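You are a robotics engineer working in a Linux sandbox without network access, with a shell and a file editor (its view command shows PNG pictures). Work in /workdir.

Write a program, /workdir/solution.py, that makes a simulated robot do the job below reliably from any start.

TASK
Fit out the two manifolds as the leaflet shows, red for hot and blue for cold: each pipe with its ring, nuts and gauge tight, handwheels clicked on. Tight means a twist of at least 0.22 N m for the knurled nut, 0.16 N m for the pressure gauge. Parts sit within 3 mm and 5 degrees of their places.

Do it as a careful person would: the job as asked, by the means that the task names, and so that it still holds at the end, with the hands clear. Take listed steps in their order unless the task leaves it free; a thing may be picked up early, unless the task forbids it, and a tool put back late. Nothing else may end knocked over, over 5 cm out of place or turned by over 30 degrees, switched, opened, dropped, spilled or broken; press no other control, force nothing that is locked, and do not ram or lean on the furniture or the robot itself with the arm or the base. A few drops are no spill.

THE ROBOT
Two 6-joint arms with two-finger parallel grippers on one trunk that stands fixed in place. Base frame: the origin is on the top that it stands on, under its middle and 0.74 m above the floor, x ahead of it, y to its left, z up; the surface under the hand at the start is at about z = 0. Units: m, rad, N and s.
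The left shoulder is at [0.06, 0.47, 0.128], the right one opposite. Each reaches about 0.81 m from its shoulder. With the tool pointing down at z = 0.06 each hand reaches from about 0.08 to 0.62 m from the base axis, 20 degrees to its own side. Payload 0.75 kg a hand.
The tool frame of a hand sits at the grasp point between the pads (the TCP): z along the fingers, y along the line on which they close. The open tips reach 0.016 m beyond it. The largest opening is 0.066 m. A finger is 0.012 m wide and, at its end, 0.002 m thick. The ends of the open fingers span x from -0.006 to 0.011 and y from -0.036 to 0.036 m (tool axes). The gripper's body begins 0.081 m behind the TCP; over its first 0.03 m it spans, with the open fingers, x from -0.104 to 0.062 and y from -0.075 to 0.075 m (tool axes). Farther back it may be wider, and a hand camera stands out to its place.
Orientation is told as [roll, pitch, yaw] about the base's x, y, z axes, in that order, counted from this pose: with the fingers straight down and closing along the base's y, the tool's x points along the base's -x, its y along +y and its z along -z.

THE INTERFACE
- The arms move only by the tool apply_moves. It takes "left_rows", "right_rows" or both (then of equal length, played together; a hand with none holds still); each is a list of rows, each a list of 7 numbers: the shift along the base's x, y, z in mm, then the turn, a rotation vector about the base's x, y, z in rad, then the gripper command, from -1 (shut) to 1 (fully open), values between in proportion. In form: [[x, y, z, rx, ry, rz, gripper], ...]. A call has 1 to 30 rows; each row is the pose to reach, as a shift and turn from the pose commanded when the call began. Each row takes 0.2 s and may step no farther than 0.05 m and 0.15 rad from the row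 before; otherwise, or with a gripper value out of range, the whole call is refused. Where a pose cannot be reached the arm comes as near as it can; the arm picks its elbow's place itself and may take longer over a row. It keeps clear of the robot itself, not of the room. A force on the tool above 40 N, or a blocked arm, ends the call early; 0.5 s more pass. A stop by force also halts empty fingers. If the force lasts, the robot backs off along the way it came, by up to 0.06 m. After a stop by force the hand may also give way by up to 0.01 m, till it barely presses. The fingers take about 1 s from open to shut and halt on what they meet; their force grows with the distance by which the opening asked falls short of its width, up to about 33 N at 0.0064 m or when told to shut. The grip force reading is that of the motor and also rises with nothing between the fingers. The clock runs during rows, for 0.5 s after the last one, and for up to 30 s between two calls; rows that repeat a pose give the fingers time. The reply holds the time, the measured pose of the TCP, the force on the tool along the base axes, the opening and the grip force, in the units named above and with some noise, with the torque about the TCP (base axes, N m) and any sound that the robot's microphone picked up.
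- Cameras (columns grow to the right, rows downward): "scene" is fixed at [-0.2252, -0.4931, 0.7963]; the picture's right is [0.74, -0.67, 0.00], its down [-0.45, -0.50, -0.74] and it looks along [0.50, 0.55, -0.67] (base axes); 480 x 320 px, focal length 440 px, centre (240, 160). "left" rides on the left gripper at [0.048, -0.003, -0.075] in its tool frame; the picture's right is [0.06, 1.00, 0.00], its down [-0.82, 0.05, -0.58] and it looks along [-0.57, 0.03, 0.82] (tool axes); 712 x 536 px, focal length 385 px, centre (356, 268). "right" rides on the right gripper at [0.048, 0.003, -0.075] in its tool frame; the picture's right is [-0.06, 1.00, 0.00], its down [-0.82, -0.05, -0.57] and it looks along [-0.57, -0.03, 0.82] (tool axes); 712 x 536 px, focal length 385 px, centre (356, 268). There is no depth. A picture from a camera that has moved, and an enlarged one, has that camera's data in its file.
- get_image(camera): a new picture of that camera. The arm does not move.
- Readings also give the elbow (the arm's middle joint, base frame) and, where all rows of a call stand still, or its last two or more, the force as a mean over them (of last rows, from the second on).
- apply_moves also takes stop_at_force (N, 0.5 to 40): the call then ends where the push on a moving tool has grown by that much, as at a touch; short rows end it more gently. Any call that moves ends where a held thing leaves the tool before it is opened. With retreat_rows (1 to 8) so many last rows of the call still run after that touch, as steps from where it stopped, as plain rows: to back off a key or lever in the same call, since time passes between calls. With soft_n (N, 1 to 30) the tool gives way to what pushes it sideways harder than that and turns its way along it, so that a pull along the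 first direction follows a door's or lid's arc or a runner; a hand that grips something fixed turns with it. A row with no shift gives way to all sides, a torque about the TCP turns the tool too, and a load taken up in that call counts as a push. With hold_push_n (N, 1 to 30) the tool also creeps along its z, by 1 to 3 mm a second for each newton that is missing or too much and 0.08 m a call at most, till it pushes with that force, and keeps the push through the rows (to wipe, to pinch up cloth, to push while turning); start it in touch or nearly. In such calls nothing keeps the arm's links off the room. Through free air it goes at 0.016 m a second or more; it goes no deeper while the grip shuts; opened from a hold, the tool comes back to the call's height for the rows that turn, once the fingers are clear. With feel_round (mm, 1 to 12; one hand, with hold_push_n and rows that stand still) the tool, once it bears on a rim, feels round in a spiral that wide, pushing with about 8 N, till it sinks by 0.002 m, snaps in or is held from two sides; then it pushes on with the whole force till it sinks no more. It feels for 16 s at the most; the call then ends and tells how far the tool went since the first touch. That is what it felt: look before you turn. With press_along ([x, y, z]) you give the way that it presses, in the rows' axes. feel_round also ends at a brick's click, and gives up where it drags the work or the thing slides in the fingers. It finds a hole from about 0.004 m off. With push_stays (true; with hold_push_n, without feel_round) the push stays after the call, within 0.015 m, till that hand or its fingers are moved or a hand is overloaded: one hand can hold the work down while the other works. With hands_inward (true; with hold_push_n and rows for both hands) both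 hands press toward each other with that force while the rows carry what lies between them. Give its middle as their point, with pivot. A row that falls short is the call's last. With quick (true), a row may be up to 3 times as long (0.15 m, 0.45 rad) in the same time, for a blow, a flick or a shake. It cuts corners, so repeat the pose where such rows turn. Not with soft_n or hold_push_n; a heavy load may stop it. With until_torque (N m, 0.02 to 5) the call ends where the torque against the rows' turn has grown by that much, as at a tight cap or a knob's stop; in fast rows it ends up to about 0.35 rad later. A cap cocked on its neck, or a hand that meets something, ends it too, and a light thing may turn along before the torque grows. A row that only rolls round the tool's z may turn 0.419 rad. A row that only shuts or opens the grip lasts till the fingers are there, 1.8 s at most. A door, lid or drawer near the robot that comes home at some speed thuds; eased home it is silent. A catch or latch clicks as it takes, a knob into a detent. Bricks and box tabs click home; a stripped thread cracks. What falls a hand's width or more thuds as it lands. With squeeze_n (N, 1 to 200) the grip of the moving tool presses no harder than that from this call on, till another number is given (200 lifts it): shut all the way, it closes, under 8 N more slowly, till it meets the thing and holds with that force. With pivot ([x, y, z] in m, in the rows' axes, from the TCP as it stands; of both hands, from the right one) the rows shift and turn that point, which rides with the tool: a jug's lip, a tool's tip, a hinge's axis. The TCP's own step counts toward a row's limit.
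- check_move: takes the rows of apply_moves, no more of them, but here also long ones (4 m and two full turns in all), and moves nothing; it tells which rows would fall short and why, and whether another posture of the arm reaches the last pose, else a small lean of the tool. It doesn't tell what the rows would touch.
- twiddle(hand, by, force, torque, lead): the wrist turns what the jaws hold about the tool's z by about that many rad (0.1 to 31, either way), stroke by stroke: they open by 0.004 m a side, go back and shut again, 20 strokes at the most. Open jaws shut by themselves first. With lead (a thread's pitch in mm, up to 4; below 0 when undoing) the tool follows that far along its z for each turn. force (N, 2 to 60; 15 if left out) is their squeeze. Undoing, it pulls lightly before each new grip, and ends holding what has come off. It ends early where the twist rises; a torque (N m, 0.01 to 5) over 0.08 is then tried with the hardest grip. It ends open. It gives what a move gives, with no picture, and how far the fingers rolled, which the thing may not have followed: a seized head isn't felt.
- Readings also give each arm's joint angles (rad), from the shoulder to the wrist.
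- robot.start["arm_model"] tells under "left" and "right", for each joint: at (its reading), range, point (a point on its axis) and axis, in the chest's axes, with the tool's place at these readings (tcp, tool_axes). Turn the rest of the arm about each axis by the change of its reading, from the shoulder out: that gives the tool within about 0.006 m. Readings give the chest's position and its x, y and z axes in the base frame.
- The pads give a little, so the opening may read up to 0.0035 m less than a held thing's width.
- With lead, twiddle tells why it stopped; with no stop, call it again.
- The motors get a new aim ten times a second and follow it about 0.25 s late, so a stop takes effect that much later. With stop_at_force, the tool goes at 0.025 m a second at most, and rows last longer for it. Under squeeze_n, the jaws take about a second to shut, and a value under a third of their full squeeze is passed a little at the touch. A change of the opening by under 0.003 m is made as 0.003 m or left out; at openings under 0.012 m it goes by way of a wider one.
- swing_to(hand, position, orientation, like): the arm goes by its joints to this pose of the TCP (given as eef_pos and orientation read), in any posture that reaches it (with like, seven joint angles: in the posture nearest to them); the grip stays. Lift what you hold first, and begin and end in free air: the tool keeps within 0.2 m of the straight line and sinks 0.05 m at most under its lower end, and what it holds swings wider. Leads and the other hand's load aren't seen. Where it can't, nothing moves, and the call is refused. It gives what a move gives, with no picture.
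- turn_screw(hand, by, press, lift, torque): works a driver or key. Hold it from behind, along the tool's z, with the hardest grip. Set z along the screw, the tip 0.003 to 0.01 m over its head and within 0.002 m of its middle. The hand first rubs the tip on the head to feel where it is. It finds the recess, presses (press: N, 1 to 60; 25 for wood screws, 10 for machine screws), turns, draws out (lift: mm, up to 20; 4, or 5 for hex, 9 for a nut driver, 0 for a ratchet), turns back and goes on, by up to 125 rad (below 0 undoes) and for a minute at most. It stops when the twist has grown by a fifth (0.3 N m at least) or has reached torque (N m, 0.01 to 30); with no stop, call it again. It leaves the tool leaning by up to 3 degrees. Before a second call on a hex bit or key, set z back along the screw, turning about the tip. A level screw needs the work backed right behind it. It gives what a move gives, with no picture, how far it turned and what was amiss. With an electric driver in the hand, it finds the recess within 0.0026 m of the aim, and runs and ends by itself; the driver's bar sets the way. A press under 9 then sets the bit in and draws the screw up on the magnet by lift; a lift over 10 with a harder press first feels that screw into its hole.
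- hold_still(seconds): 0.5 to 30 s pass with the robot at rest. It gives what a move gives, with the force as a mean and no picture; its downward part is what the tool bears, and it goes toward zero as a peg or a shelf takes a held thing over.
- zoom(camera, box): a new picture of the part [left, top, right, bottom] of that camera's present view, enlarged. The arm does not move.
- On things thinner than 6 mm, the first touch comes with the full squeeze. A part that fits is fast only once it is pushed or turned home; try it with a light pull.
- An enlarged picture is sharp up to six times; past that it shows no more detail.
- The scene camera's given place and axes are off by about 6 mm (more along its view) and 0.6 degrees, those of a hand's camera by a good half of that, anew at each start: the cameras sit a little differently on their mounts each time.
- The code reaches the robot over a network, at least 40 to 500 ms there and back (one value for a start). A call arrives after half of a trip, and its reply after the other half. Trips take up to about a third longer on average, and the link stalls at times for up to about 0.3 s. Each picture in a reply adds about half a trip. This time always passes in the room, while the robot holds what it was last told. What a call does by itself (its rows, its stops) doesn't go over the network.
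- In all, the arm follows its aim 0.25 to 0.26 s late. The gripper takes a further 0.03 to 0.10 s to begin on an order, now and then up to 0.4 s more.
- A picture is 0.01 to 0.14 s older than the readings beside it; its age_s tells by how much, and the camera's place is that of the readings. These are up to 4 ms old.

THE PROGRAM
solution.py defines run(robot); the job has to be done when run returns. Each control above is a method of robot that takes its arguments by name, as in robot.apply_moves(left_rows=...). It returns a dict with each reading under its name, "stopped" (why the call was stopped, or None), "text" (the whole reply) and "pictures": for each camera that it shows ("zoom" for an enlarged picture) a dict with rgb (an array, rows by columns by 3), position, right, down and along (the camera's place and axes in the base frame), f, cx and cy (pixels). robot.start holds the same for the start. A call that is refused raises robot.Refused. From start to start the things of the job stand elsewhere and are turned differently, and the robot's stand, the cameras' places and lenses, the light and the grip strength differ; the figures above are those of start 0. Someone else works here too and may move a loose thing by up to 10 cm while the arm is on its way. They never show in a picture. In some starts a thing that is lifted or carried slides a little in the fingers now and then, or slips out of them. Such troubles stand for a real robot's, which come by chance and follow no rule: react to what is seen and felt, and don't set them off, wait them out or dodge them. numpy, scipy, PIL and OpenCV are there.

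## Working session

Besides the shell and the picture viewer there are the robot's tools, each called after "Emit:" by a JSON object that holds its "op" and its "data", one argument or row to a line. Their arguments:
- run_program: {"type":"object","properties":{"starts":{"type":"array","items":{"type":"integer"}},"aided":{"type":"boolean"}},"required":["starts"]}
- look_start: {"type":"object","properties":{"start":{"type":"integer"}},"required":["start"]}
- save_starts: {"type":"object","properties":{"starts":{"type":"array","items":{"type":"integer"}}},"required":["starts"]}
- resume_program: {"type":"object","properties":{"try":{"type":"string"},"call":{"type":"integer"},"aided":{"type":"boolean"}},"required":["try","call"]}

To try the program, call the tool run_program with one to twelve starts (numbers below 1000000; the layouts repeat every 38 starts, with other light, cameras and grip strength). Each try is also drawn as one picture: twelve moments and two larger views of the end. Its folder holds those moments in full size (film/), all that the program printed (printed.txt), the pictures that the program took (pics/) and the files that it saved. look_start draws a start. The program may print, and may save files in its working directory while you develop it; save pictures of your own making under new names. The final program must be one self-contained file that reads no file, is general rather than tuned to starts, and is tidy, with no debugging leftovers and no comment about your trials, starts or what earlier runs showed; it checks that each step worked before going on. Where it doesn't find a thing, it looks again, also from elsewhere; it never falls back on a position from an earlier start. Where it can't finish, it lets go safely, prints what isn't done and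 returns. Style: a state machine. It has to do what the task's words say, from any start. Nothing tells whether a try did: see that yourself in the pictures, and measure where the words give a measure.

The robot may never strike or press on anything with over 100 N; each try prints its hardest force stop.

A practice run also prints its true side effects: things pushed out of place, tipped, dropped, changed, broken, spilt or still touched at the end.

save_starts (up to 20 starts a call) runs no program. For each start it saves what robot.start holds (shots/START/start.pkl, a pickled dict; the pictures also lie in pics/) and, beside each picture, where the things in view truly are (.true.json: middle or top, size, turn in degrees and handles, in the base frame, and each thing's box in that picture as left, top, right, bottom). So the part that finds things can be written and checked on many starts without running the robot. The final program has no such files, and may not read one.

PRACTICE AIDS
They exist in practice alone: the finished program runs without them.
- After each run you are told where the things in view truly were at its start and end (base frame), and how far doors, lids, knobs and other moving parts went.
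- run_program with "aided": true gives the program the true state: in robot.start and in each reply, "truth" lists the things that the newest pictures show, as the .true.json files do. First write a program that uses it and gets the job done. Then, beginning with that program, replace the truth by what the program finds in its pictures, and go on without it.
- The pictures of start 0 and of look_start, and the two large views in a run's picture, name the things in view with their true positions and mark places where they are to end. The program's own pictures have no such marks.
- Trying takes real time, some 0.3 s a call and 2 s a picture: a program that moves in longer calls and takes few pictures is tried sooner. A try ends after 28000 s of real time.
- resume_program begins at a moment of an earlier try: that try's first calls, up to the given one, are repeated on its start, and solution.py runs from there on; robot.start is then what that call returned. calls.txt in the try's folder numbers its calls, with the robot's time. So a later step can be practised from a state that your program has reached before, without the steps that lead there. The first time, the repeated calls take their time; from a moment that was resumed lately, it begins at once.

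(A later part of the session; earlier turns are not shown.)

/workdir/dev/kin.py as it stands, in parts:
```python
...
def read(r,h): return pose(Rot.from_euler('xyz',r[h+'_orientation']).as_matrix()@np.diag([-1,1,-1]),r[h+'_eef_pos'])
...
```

```bash
cd /workdir; cat dev/edges.py; cat dev/geo.py; cat dev/fing.py
```

```text
import numpy as np, cv2
from scipy.spatial.transform import Rotation as Rot
X_,Y_,Z_=np.eye(3)
def unit(v): return v/np.linalg.norm(v,axis=-1,keepdims=True)
def turn(v): return Rot.from_rotvec(v).as_matrix()
def pose(R=np.eye(3),p=(0,0,0)):
    T=np.eye(4);T[:3,:3]=R;T[:3,3]=p;return T
def inv(T): return pose(T[:3,:3].T,-T[:3,:3].T@T[:3,3])
def carry(T,P): return np.asarray(P)@T[:3,:3].T+T[:3,3]
BLUE,RED,GOLD,LIGHT,ANY,WARM=range(6)
def across(a):
    u=unit(np.cross(a,X_ if abs(a[0])<.9 else Y_));return u,np.cross(a,u)
class Sketch:
    """Edge points: place, tangent, a direction to the side that has less of the colour, and that colour."""
    def __init__(s,eye): s.eye=eye;s.rows=[];s.tags=[]
    def add(s,P,T,out,colour,tag):
        n=len(P);s.rows.append(np.c_[P,np.broadcast_to(T,(n,3)),np.broadcast_to(out,(n,3)),np.full(n,colour)]);s.tags+=[tag]*n
    def line(s,a,b,out,colour,n,tag=''):
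        a,b=np.array(a,float),np.array(b,float);t=(np.arange(n)+.5)[:,None]/n
        s.add(a+t*(b-a),unit(b-a),out,colour,tag)
    def circle(s,c,axis,r,colour,n,out=1,tag=''):
        u,v=across(axis);t=(np.arange(n)[:,None]+.5)*2*np.pi/n;d=np.cos(t)*u+np.sin(t)*v
        s.add(c+r*d,np.cross(axis,d),d*out if np.isscalar(out) else out,colour,tag)
    def flanks(s,a,b,r,colour,n,tag=''):
        a,b=np.array(a,float),np.array(b,float);ax=unit(b-a);e=s.eye-a;e=e-ax*(e@ax);dist=max(np.linalg.norm(e),1e-6);e/=dist
        c=min(r/dist,1.)
        for k in (1,-1):
            d=c*e+k*np.sqrt(1-c*c)*np.cross(ax,e);s.line(a+r*d,b+r*d,d+1e-9,colour,n,tag)
    def panel(s,x0,x1,y0,y1,z,colour,n,sign=1,tag=''):
        s.line((x0,y0,z),(x0,y1,z),-X_*sign,colour,n[1],tag);s.line((x1,y0,z),(x1,y1,z),X_*sign,colour,n[1],tag)
        s.line((x0,y0,z),(x1,y0,z),-Y_*sign,colour,n[0],tag);s.line((x0,y1,z),(x1,y1,z),Y_*sign,colour,n[0],tag)
    def array(s): return np.vstack(s.rows)
def hidden(P,eye,rods,slack=0.0004):
    """Which points the solid cylinders (a, b, radius) hide from the eye."""
    out=np.zeros(len(P),bool);d=eye-P
    for a,b,r in rods:
        a=np.array(a,float);ax=np.array(b,float)-a;L=np.linalg.norm(ax);ax/=L
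        w=P-a;h=w@ax;dh=d@ax;dh=np.where(abs(dh)<1e-9,1e-9,dh);w=w-h[:,None]*ax;e=d-dh[:,None]*ax
        t0,t1=(slack-h)/dh,(L-slack-h)/dh
        lo,hi=np.maximum(np.minimum(t0,t1),0),np.minimum(np.maximum(t0,t1),1)
        t=np.clip(-(w*e).sum(1)/((e*e).sum(1)+1e-12),lo,hi)
        out|=(lo<hi)&(((w+t[:,None]*e)**2).sum(1)<(r-slack)**2)
    return out
class View:
    def __init__(s,pic):
        s.rgb=pic['rgb'].astype(np.float32);s.f=pic['f'];s.c=np.array([pic['cx'],pic['cy']])-.5
        s.given=pose(Rot.from_matrix(np.array([pic['right'],pic['down'],pic['along']]).T).as_matrix(),pic['position'])
        s.free=np.ones(s.rgb.shape[:2],bool)
    def pixel(s,Q): return Q[...,:2]/np.maximum(Q[...,2:],1e-3)*s.f+s.c
    def sees(s,uv,edge=4):
        h,w=s.free.shape;u=np.round(uv).astype(int)
        return (u[:,0]>=edge)&(u[:,0]<w-edge)&(u[:,1]>=edge)&(u[:,1]<h-edge)&s.free[u[:,1].clip(0,h-1),u[:,0].clip(0,w-1)]
    def frame(s,T,E):
        """Pixels and outward normals of edge points E, whose frame lies at T in the camera."""
        Q=carry(T,E[:,:3]);uv=s.pixel(Q);t=s.pixel(Q+1e-4*E[:,3:6]@T[:3,:3].T)-uv;o=s.pixel(Q+1e-4*E[:,6:9]@T[:3,:3].T)-uv
        n=np.c_[t[:,1],-t[:,0]]/(np.linalg.norm(t,axis=1,keepdims=True)+1e-12)
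        return Q,uv,n*np.where((n*o).sum(1)<0,-1,1)[:,None]
    def probe(s,uv,n,colour,reach,keep=3):
        """Offsets along the normals of the best edges of each point's colour, and their strengths."""
        off=np.arange(-reach-3,reach+3.01,.5);t=np.c_[-n[:,1],n[:,0]]
        G=(uv[:,None]+off[None,:,None]*n[:,None]).astype(np.float32)
        c=sum(cv2.remap(s.rgb,G+(k*t[:,None]).astype(np.float32),None,cv2.INTER_LINEAR,borderMode=cv2.BORDER_REPLICATE) for k in (-1.2,0,1.2))/3
        a,b=(c[:,:-10]+c[:,1:-9]+c[:,2:-8])/3,(c[:,10:]+c[:,9:-1]+c[:,8:-2])/3
        def hues(c):
            R,G,B=np.moveaxis(c,-1,0);S=R+G+B+25
            return np.stack([(B-R)/S,(R-G)/S,(G-B)/S*1.5,np.log(S)*.3,(R-B)/S*1.5])
        d=hues(c[:,3:-7]+c[:,4:-6]*0)-hues(c[:,7:-3])
        d=np.concatenate([d[:4],np.sqrt((d[:4]**2).sum(0))[None],d[4:]])
        g=d[colour.astype(int),np.arange(len(uv))]
        peak=np.zeros_like(g);peak[:,1:-1]=np.where((g[:,1:-1]>=g[:,:-2])&(g[:,1:-1]>g[:,2:]),g[:,1:-1],0)
        k=np.argsort(-peak,1)[:,:keep];i=np.arange(len(uv))[:,None]
        step=b[i,k]-a[i,k];mid=c[i[...,None],k[...,None]+np.arange(3,8)]-a[i,k][:,:,None]
        share=((mid*step[:,:,None]).sum(-1)/((step**2).sum(-1)[...,None]+1e-6)).clip(-.1,1.1)
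        return off[k+5]+(1.25-share.sum(-1)*.5),peak[i,k]
import pickle,sys;sys.path.insert(0,'dev')
from edges import *
D=pickle.load(open('runs/007_start0/data.pkl','rb'));L=D['log']
V=[View(l['p']['pictures'][l['hand']]) for l in L]
for h in ('left','right'):
    st=np.array([v.rgb.max(2) for v,l in zip(V,L) if l['hand']==h]);m=(np.median(st,0)<75).astype(np.uint8); m[:170]=0
    for v,l in zip(V,L):
        if l['hand']==h: v.free=cv2.dilate(m,np.ones((11,11)))==0
P0=dict(px=.095,py0=-.068,py1=.248,pz=.012,xc=.2685,xh=.3615,zt=.046,rt=.016,rb=.0165,b1a=.163,b1b=.148,b2a=.022,b2b=.007,h2a=.036,h2b=.021,
 ya=.12,yb=.055,zp=.08,ri=.0088,ro=.012,ys=.19,zs=.097,rs=.0045,yn=-.025,zn=.083,rn=.0062,
 c0=.2245,c1=.2405,c2=.064,c3=.114,h0=.353,h1=.369,h2=-.05,h3=0.,rc=.011,yc=.25,rp=.008,rpi=.006)
def model(p,eye):
    g=type('G',(),p);s=Sketch(eye);rods=[]
    s.panel(.315-g.px,.315+g.px,g.py0,g.py1,g.pz,WARM,(24,36),-1,'plate')
    E=s.rows
    s.panel(g.c0,g.c1,g.c2,g.c3,g.pz,BLUE,(4,10),1,'cold');s.panel(g.h0,g.h1,g.h2,g.h3,g.pz,RED,(4,10),1,'hot')
    for x,col,end,bands in ((g.xc,BLUE,-.045,((g.b1a,g.b1b),(g.b2a,g.b2b))),(g.xh,RED,.02,((g.b1a,g.b1b),(g.h2a,g.h2b)))):
        rods+=[((x,end-.012,g.zt),(x,.215,g.zt),g.rt),((x,.213,g.zt),(x,.226,g.zt),.021),((x,.22,g.zt),(x,g.yc,g.zt),g.rc),((x,g.ys,g.zt),(x,g.ys,.074),.016),((x,g.ys,g.zt),(x,g.ys,g.zs),g.rs)]
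        s.flanks((x,bands[1][0]+.002,g.zt),(x,bands[0][1]-.002,g.zt),g.rt,GOLD,24,'tube');s.flanks((x,bands[0][0]+.002,g.zt),(x,.208,g.zt),g.rt,GOLD,8,'tube')
        if col==BLUE: s.flanks((x,end,g.zt),(x,bands[1][1]-.002,g.zt),g.rt,GOLD,10,'tube')
        for a,b in bands:
            s.circle(np.array([x,a,g.zt]),Y_,g.rb,col,24,Y_,'band');s.circle(np.array([x,b,g.zt]),Y_,g.rb,col,24,-Y_,'band')
        for y in (g.ya,g.yb):
            c=np.array([x,y,g.zp]);s.circle(c,Z_,g.ri,LIGHT,24,-1,'bore');s.circle(c,Z_,g.ro,ANY,24,1,'rim');rods.append(((x,y,g.zt),c,g.ro))
        s.circle(np.array([x,g.ys,g.zs]),Z_,g.rs,ANY,12,1,'stem');s.flanks((x,g.ys,g.zs-.011),(x,g.ys,g.zs-.002),g.rs+.0003,ANY,4,'stemside')
        s.flanks((x,.228,g.zt),(x,.246,g.zt),g.rc,RED,4,'inlet')
    s.circle(np.array([g.xc,g.yn,g.zn]),Z_,g.rn,ANY,16,1,'nipple');rods+=[((g.xc,g.yn,g.zt),(g.xc,g.yn,.07),.011),((g.xc,g.yn,g.zt),(g.xc,g.yn,g.zn),g.rn)]
    for k,x in enumerate((.265,.325,.385,.445)):
        col=(RED,BLUE)[k%2];s.flanks((x,.315,.026),(x,.315,.082),g.rp,col,10,'pipe');s.circle(np.array([x,.315,.084]),Z_,g.rpi,LIGHT,16,-1,'pipebore');rods.append(((x,.315,0),(x,.315,.084),g.rp))
    E=s.array();tags=np.array(s.tags);vis=~hidden(E[:,:3],eye,rods)
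    near=(tags=='plate')&(((eye-E[:,:3])*E[:,6:9]).sum(1)<0);vis&=~near
    return E,vis,tags
if __name__=='__main__':
    import os
    if os.path.exists('dev/geo.pkl'): p,C=pickle.load(open('dev/geo.pkl','rb'));p={**P0,**p};sched=[2.5]*4
    else:
        R,T,_=pickle.load(open('dev/poses.pkl','rb'));p=dict(P0)
        G=pose(turn([-.02,0,.012]));G[:3,3]=np.array([.2685,.12,.08])-G[:3,:3]@[.257,.113,.069]
        C=[G@pose(r,t) for r,t in zip(R,T)];sched=[14,14,12,10,8,8,6,6,4,4,3,3,2.5,2.5]
    keys=list(p);nk=len(keys)
    for it,reach in enumerate(sched):
        H=np.zeros((nk+6*len(V),)*2);b=np.zeros(len(H));allr=[];allt=[]
        for i,v in enumerate(V):
            eye=C[i][:3,3];E,vis,tags=model(p,eye);Q,uv,n=v.frame(inv(C[i]),E);m=vis&v.sees(uv)&(Q[:,2]>.03)
            off,st=v.probe(uv[m],n[m],E[m,9],reach)
            k=np.argmax(st*np.exp(-.5*(off/reach*1.5)**2),1);r=off[np.arange(len(k)),k];st=st[np.arange(len(k)),k]
            w=(st>.04)*np.minimum(st/.12,1)/(1+(r/(reach*.25))**2)
            J=np.zeros((m.sum(),nk+6))
            for j,kk in enumerate(keys):
                E2=model({**p,kk:p[kk]+1e-5},eye)[0][m] if it%1==0 else 0
                J[:,j]=((v.pixel(carry(inv(C[i]),E2[:,:3]))-uv[m])*n[m]).sum(1)/1e-5
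            for j in range(6):
                d=np.zeros(6);d[j]=1e-5;J[:,nk+j]=((v.pixel(carry(inv(C[i]@pose(turn(d[3:]),d[:3])),E[m,:3]))-uv[m])*n[m]).sum(1)/1e-5
            idx=np.r_[np.arange(nk),nk+6*i+np.arange(6)];H[np.ix_(idx,idx)]+=J.T@(J*w[:,None]);b[idx]+=J.T@(w*r)
            allr+=list(r[st>.04]);allt+=list(tags[m][st>.04])
        H+=np.diag(np.r_[np.full(nk,1e6),np.tile([1e6]*3+[1e5]*3,len(V))]);dx=np.linalg.solve(H,b)*1.3
        for j,kk in enumerate(keys): p[kk]+=dx[j]
        for i in range(len(V)): d=dx[nk+6*i:nk+6*i+6];C[i]=C[i]@pose(turn(d[3:]),d[:3])
        allr=np.array(allr);allt=np.array(allt);print(reach,len(allr),np.median(abs(allr)),flush=True)
    print({k:round(float(v)*1000,2) for k,v in p.items()});print({str(t):(round(np.median(abs(allr[allt==t])),2),round(np.median(allr[allt==t]),2)) for t in set(allt)})
    pickle.dump((p,C),open('dev/geo.pkl','wb'))
    out=[]
    for i in (1,16,7,23):
        v=V[i];E,vis,tags=model(p,C[i][:3,3]);Q,uv,n=v.frame(inv(C[i]),E);m=vis&v.sees(uv);im=v.rgb.astype(np.uint8).copy()
        for u in uv[m]: cv2.circle(im,tuple(np.round(u*8).astype(int)),8,(0,255,0),-1,cv2.LINE_AA,3)
        out.append(im[:400])
    cv2.imwrite('v/a.png',np.vstack([np.hstack(out[:2]),np.hstack(out[2:])])[...,::-1])
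import pickle,sys;sys.path.insert(0,'dev')
from edges import *
np.set_printoptions(precision=2,suppress=True,linewidth=200)
D=pickle.load(open('runs/007_start0/data.pkl','rb'))
def nominal(h):
    k=1 if h=='left' else -1
    r=np.array([.06*k,.998,0]);a=np.array([-.574,.0345*k,.818]);return pose(Rot.from_matrix(np.array([r,np.cross(a,r),a]).T).as_matrix(),[.048,-.003*k,-.0754])
items=[];M=[]
for i in range(38):
    s=pickle.load(open(f'shots/{i}/start.pkl','rb'))
    for h in ('left','right'): items.append((View(s['pictures'][h]),s[h+'_grip_width'],len(M),1.));M.append(nominal(h))
N0=[m.copy() for m in M]
for r,p in D['sc']:
    if 'left' in p['pictures'] and r['left_grip_width']>.01: items.append((View(p['pictures']['left']),r['left_grip_width'],0,5.))
# A near tip (inner), B far tip, C far base, D outer tip, E shoulder
P=np.array([[.00904,0,.0175],[-.00292,0,.018],[-.0249,.006,-.0428],[.0088,.0015,.0175],[.0164,.0178,-.023]])
def model(P,w,eye):
    s=Sketch(eye)
    for k in (1,-1):
        Q=(P+[0,w/2,0])*[1,k,1]
        s.line(Q[0]+(Q[1]-Q[0])*.15,Q[0]+(Q[1]-Q[0])*.85,Y_*k,LIGHT,8,'tip');s.line(Q[1]+(Q[2]-Q[1])*.03,Q[2],Y_*k,LIGHT,30,'inner');s.line(Q[3]+(Q[4]-Q[3])*.04,Q[4],-X_,LIGHT,30,'outer')
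    return s.array(),np.array(s.tags)
g=np.arange(-7,7.1,.7)/1000;G=np.stack(np.meshgrid(g,g,g),-1).reshape(-1,3)
def coarse():
  for v,w,i,wt in items[:76]:
    E,_=model(P,w,X_);Q,uv,n=v.frame(inv(N0[i]),E);l=cv2.GaussianBlur(np.log(v.rgb.sum(2)+25),(0,0),1.5);gx,gy=cv2.Sobel(l,-1,1,0)/8,cv2.Sobel(l,-1,0,1)/8
    U=np.round(v.pixel(Q[None]-(G@N0[i][:3,:3])[:,None])).astype(int);x,y=U[...,0].clip(0,711),U[...,1].clip(0,535)
    sc=np.clip(-gx[y,x]*n[:,0]-gy[y,x]*n[:,1],-.05,.1).sum(1);M[i]=pose(N0[i][:3,:3],N0[i][:3,3]+G[sc.argmax()])
for reach in [-1,6,5,4,3,3,-1,6,5,4,3,3,-1,6,5,4,3,3,2,2,2,2,2,2]:
    if reach<0: coarse();continue
    nk=15;H=np.zeros((nk+6*len(M),)*2);b=np.zeros(len(H));allr=[];allt=[];RR=[]
    for v,w,i,wt in items:
        E,tags=model(P,w,X_);Q,uv,n=v.frame(inv(M[i]),E);m=v.sees(uv)
        off,st=v.probe(uv[m],n[m],E[m,9],reach);k=np.argmax(st*np.exp(-.5*(off/reach)**2),1);r=off[np.arange(len(k)),k];st=st[np.arange(len(k)),k]
        ww=wt*(st>.05)*np.minimum(st/.2,1)/(1+(r/(reach*.3))**2);J=np.zeros((m.sum(),nk+6))
        for j in range(nk):
            d=np.zeros(15);d[j]=1e-5;J[:,j]=((v.pixel(carry(inv(M[i]),model(P+d.reshape(5,3),w,X_)[0][m,:3]))-uv[m])*n[m]).sum(1)/1e-5
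        for j in range(6):
            d=np.zeros(6);d[j]=1e-5;J[:,nk+j]=((v.pixel(carry(inv(pose(turn(d[3:])@M[i][:3,:3],M[i][:3,3]+d[:3])),E[m,:3]))-uv[m])*n[m]).sum(1)/1e-5
        idx=np.r_[np.arange(nk),nk+6*i+np.arange(6)];H[np.ix_(idx,idx)]+=J.T@(J*ww[:,None]);b[idx]+=J.T@(ww*r);allr+=list(r[st>.05]);allt+=list(tags[m][st>.05]);z=np.full(len(m),np.nan);z[m]=np.where(st>.1,r,np.nan);RR.append(z)
    dev=np.array([np.r_[m[:3,3]-n[:3,3],Rot.from_matrix(m[:3,:3]@n[:3,:3].T).as_rotvec()] for m,n in zip(M,N0)])
    pw=np.tile([1/.002**2]*3+[1/.006**2]*3,len(M))*.3;b[nk:]-=pw*dev.ravel()
    dx=np.linalg.solve(H+np.diag(np.r_[np.full(nk,1e6),pw]),b)
    P+=dx[:nk].reshape(5,3)
    for i in range(len(M)): d=dx[nk+6*i:nk+6*i+6];M[i]=pose(turn(d[3:])@M[i][:3,:3],M[i][:3,3]+d[:3])
allr=np.array(allr);allt=np.array(allt);print(reach,{str(t):round(float(np.median(abs(allr[allt==t]))),2) for t in set(allt)});print(np.nanmedian(RR,0))
print(P*1000);dev=dev*([1000]*3+[57.3]*3);print(dev[:10]);print(dev[::2].mean(0),dev[1::2].mean(0),dev.std(0))
out=[]
for v,w,i,wt in (items[0],items[5],items[-1],items[-2]):
    E,_=model(P,w,X_);im=(255*(v.rgb/255)**.6).astype(np.uint8)
    for u in v.frame(inv(M[i]),E)[1]: cv2.circle(im,tuple(np.round(u*8).astype(int)),8,(0,255,0),-1,cv2.LINE_AA,3)
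    out.append(im[150:])
cv2.imwrite('v/a.png',np.vstack([np.hstack(out[:2]),np.hstack(out[2:])])[...,::-1])
pickle.dump((P,M),open('dev/fing.pkl','wb'))
```

View /workdir/start0/pics/000_scene.png

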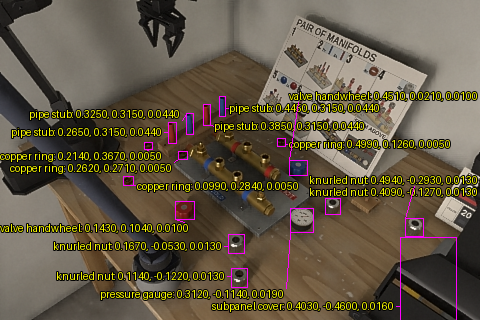

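View /workdir/start0/pics/000_left.png

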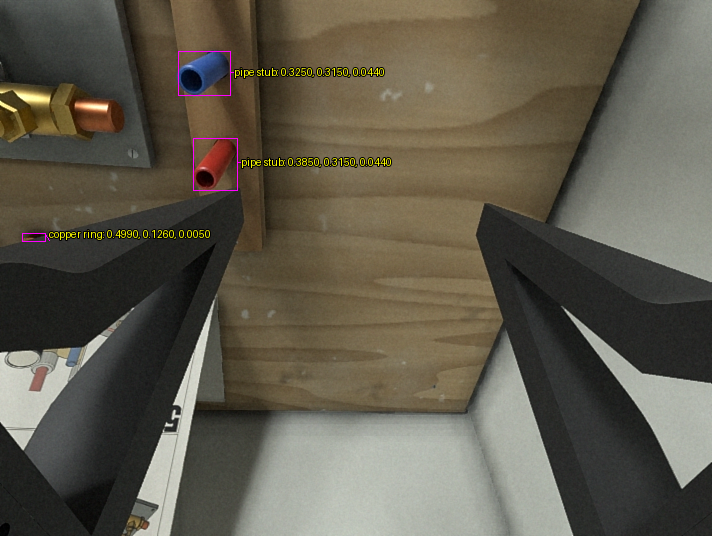

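```bash
cd /workdir; cat dev/kin.py; ls runs; ls runs/009_start0; python3 -c "
import json
for t in json.load(open('shots/0/pics/000_scene.true.json')): print(t)
" | head -50
```

```text
import pickle,sys;sys.path.insert(0,'dev')
from edges import *
from scipy.optimize import least_squares
D=pickle.load(open('runs/007_start0/data.pkl','rb'));L=D['log']
p,C=pickle.load(open('dev/geo.pkl','rb'))
def fk(m,q,frames=False):
    T=np.eye(4);out=[]
    for a,pt,q0,qi in zip(m['axis'],m['point'],m['at'],q):
        a=np.array(a);pt=np.array(pt)+[0,0,.128]
        out.append((carry(T,pt),T[:3,:3]@a))
        if np.any(a): R=turn(unit(a)*(qi-q0));T=T@pose(R,pt-R@pt)
    T=T@pose(Rot.from_matrix(np.array(m['tool_axes']).T).as_matrix(),np.array(m['tcp'])+[0,0,.128])
    return (T,out) if frames else T
def read(r,h): return pose(Rot.from_euler('xyz',r[h+'_orientation']).as_matrix()@np.diag([-1,1,-1]),r[h+'_eef_pos'])
def diff(A,B): return np.r_[(A[:3,3]-B[:3,3])*1000,np.degrees(Rot.from_matrix(A[:3,:3]@B[:3,:3].T).as_rotvec())]
np.set_printoptions(precision=2,suppress=True,linewidth=200)
if __name__=='__main__':
  for l,c in zip(L,C):
    h=l['hand'];Tr=read(l['r'],h);g=View(l['p']['pictures'][h]).given;M=inv(Tr)@g
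    q=l['r'][h+'_joint angles']
    print(h[0],np.array(l['pos']),np.array(l['ori']),diff(fk(D['start']['arm_model'][h],q),Tr)[:3],M[:3,3]*1000,diff(c@inv(M),Tr))
  h='left';m=D['start']['arm_model'][h];idx=[i for i,l in enumerate(L) if l['hand']==h]
  def res(x,mode):
    out=[]
    for i in idx:
        l=L[i];q=np.array(l['r'][h+'_joint angles']);Tr=read(l['r'],h);M=inv(Tr)@View(l['p']['pictures'][h]).given
        T0,fr=fk(m,q,True);dq=np.zeros(7);dq[[0,1,3,4,5,6]]=x[:6]
        w=fr[5][0];e=fr[3][0];s=fr[1][0]
        if mode>0:
            for j,k in ((1,12),(3,13),(5,14),(4,15)):
                pt,a=fr[j];com=[(w,1.),(T0[:3,3]*.4+w*.6,.8)]+([(e,1.)] if j==1 else [])
                dq[j]+=x[k]*sum(mm*np.cross(cc-pt,[0,0,-1])@a for cc,mm in com)
        T=fk(m,q+dq)@inv(T0)@Tr
        if mode>1: T=T@pose(np.eye(3),x[19:22]);T[:3,3]+=x[16:19]
        d=diff(T@M@pose(turn(x[9:12]),x[6:9]),C[i]);out.append(d*[1,1,1,3,3,3])
    return np.r_[np.ravel(out),x*1]
  for mode in (0,1,2):
    s=least_squares(res,np.zeros(22),args=(mode,),loss='soft_l1');r=res(s.x,mode)[:-22].reshape(-1,6)/[1,1,1,3,3,3]
    print(mode,np.degrees(s.x[:6]),s.x[6:9]*1000,np.degrees(s.x[9:12]),s.x[12:16],s.x[16:]*1000,'\n',r.std(0))
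  print(r)
002_start1
004_start0
005_start0
006_start0
007_start0
008_start0
008_start5
009_start0
009_start5
calls.txt
data.pkl
film
film.png
pics
printed.txt
solution.py
time_s
things
```

```bash
cd /workdir; df -h . | tail -1; head -12 runs/009_start0/calls.txt; ls runs/009_start0/pics | head -5; ls runs/009_start0/things | head; python3 -c "
import json
d=json.load(open('shots/0/pics/000_scene.true.json'));print(d if not isinstance(d,dict) else d['things'][:3])
print(open('shots/0/pics/000_left.json').read())
import pickle,cv2,numpy as np
ims=[pickle.load(open(f'shots/{i}/start.pkl','rb'))['pictures']['scene']['rgb'] for i in range(0,38)]
ims=[cv2.resize(i,(300,200),interpolation=cv2.INTER_AREA) for i in ims[:30]]
cv2.imwrite('v/a.png',np.vstack([np.hstack(ims[i:i+5]) for i in range(0,30,5)])[...,::-1])
"; python3 dev/kin.py | grep -A1 '^[012] '
```

```text
/dev/vda        252G  1.8G   80G   3% /
1 1.7 s swing_to
2 1.9 s get_image
3 3.0 s apply_moves
4 4.0 s apply_moves
5 5.0 s apply_moves
6 5.3 s get_image
7 6.4 s apply_moves
8 7.4 s apply_moves
9 8.4 s apply_moves
10 8.7 s get_image
11 9.8 s apply_moves
12 10.8 s apply_moves
000_left.json
000_left.png
000_right.json
000_right.png
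000_scene.json
[{'name': 'pipe stub', 'centre': [0.265, 0.315, 0.044], 'size': [0.016, 0.016, 0.08], 'yaw': -90.0, 'tilt': 0, 'foot_top_z': [0.004, 0.084], 'box': [168, 122, 176, 143]}, {'name': 'copper ring', 'centre': [0.214, 0.367, 0.005], 'size': [0.022, 0.022, 0.009], 'yaw': -176.0, 'tilt': 0, 'foot_top_z': [0.0, 0.009], 'box': [144, 142, 152, 149]}, {'name': 'pipe stub', 'centre': [0.385, 0.315, 0.044], 'size': [0.016, 0.016, 0.08], 'yaw': -90.0, 'tilt': 0, 'foot_top_z': [0.004, 0.084], 'box': [203, 104, 210, 125]}]
{"position": [0.2784, 0.3971, 0.3289], "right": [-0.0584, 0.9983, 0.0052], "down": [0.8223, 0.0452, 0.5673], "along": [0.5661, 0.0375, -0.8235], "f": 385.1, "cx": 356.0, "cy": 268.0, "age_s": 0.045}
0 [ 1.24  0.63 -0.34 -3.49 -0.05 14.55] [ 8.66  0.52 -5.68] [ 0.32 -6.66  9.22] [0. 0. 0. 0.] [0. 0. 0. 0. 0. 0.] 
 [0.77 0.4  0.79 0.18 0.12 0.07]
1 [ 1.24  0.7   1.2  -3.49 -0.03 10.87] [ 5.39  0.15 -5.89] [ 0.31 -4.55  6.2 ] [-0.   -0.05  0.05 -0.18] [0. 0. 0. 0. 0. 0.] 
 [0.79 0.39 0.73 0.15 0.14 0.07]
2 [  0.94   0.16   2.7   -3.45   0.07 -24.12] [-132.9    -8.18   68.16] [  0.25  15.32 -22.22] [ 0.   -0.09  0.07 -0.1 ] [  0.02  -3.55  -1.29  36.42 106.51 -65.61] 
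 [0.32 0.24 0.56 0.12 0.1  0.06]ls: cannot access 'runs/009_start0/things': No such file or directory
```

View /workdir/v/a.png

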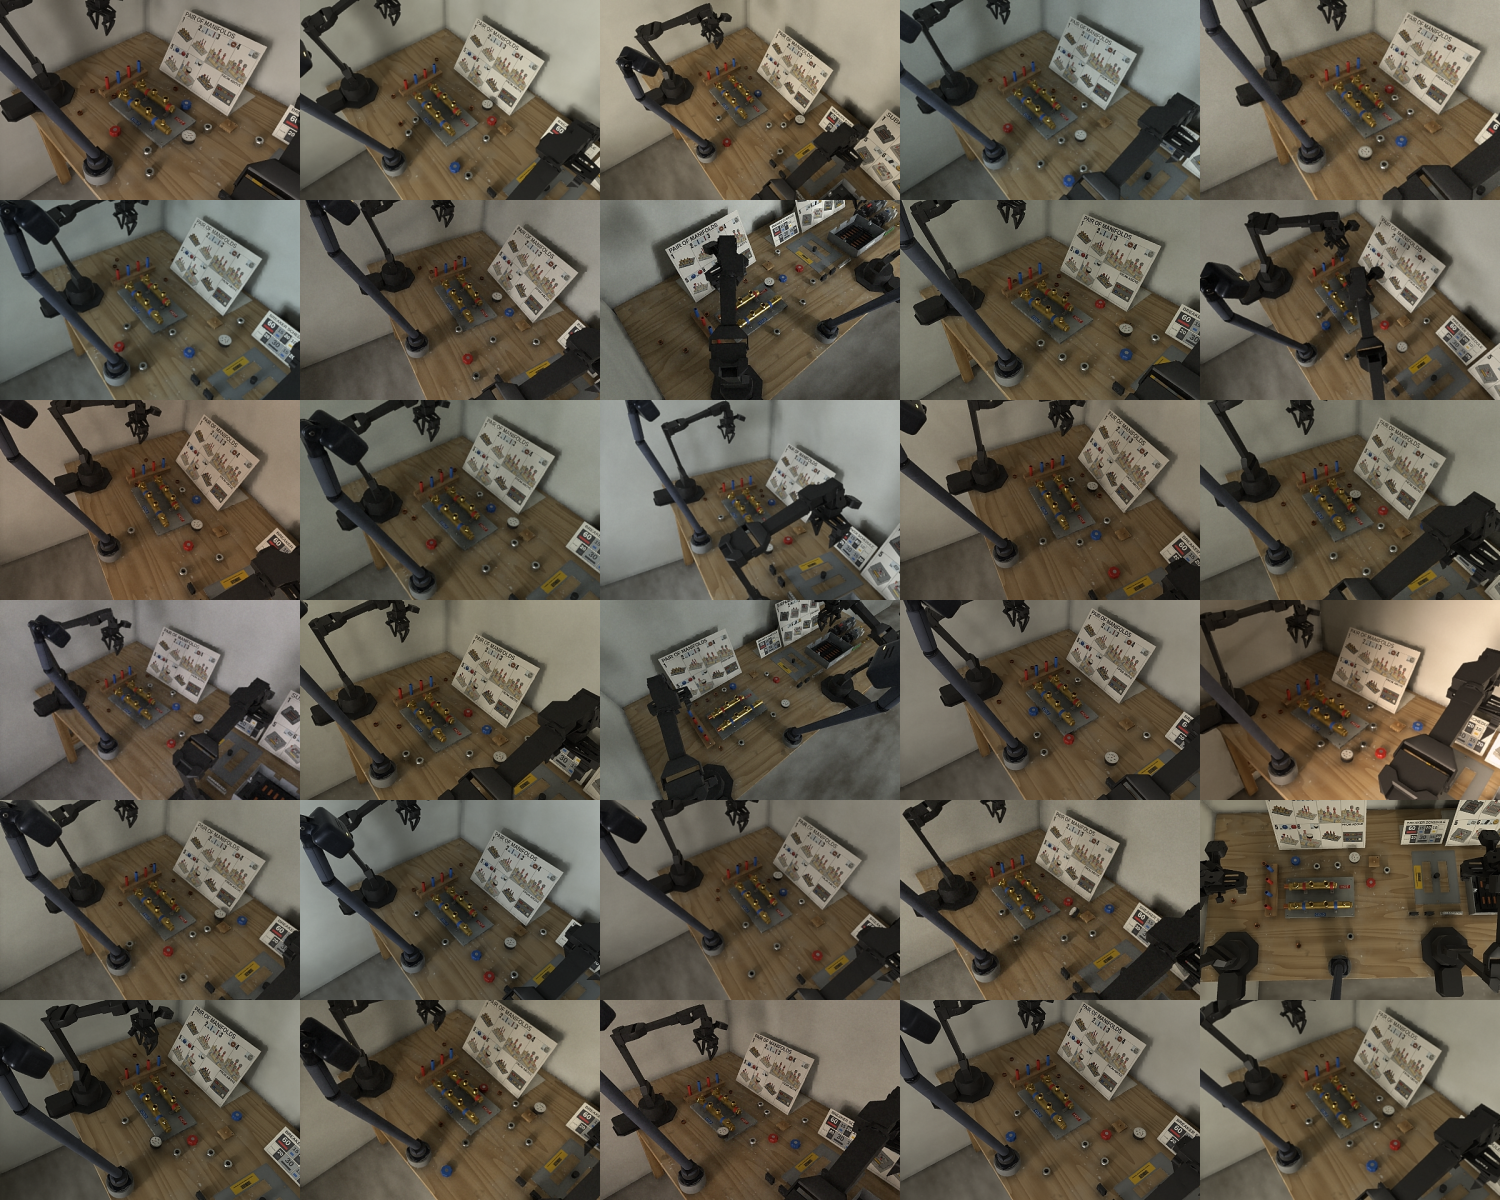

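```bash
cd /workdir; python3 -c "
import pickle,cv2,numpy as np
D=pickle.load(open('runs/007_start0/data.pkl','rb'))
ims=[p['pictures']['left']['rgb'] for r,p in D['sc'] if 'left' in p['pictures']]
print([r['left_grip_width'] for r,p in D['sc'] if 'left' in p['pictures']])
ims=[(255*(i/255)**.6).astype(np.uint8) for i in ims[:4]]
cv2.imwrite('v/a.png',np.vstack([np.hstack(ims[:2]),np.hstack(ims[2:])])[...,::-1])
print(D['start']['arm_model']['left'])
"
```

```text
[0.05, 0.0331, 0.0169, 0.0]
{'at': [0.25517, -0.26826, 0.0, 1.77291, -0.00122, 1.64654, 0.25307], 'range': [[-3.05433, 3.05433], [-1.81514, 1.22173], [0.0, 0.0], [0.03491, 3.10669], [-3.05433, 3.05433], [-1.8326, 2.19911], [-3.05433, 3.05433]], 'point': [[0.06, 0.47, -0.048], [0.06, 0.47, 0.0], [0.06, 0.47, 0.0], [0.0386, 0.4756, 0.3051], [0.2317, 0.4252, 0.3183], [0.3283, 0.4, 0.3249], [0.3273, 0.4004, 0.2202]], 'axis': [[0.0, 0.0, -1.0], [0.2524, 0.9676, 0.0], [0.0, 0.0, 0.0], [0.2524, 0.9676, 0.0], [-0.9655, 0.2519, -0.0661], [0.2523, 0.9676, 0.0013], [0.009, -0.0037, 1.0]], 'slides': [False, False, False, False, False, False, False], 'tcp': [0.3266, 0.4007, 0.1252], 'tool_axes': [[-1.0, 0.0013, 0.0082], [0.0013, 1.0, 0.0037], [-0.0082, 0.0037, -1.0]]}
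```

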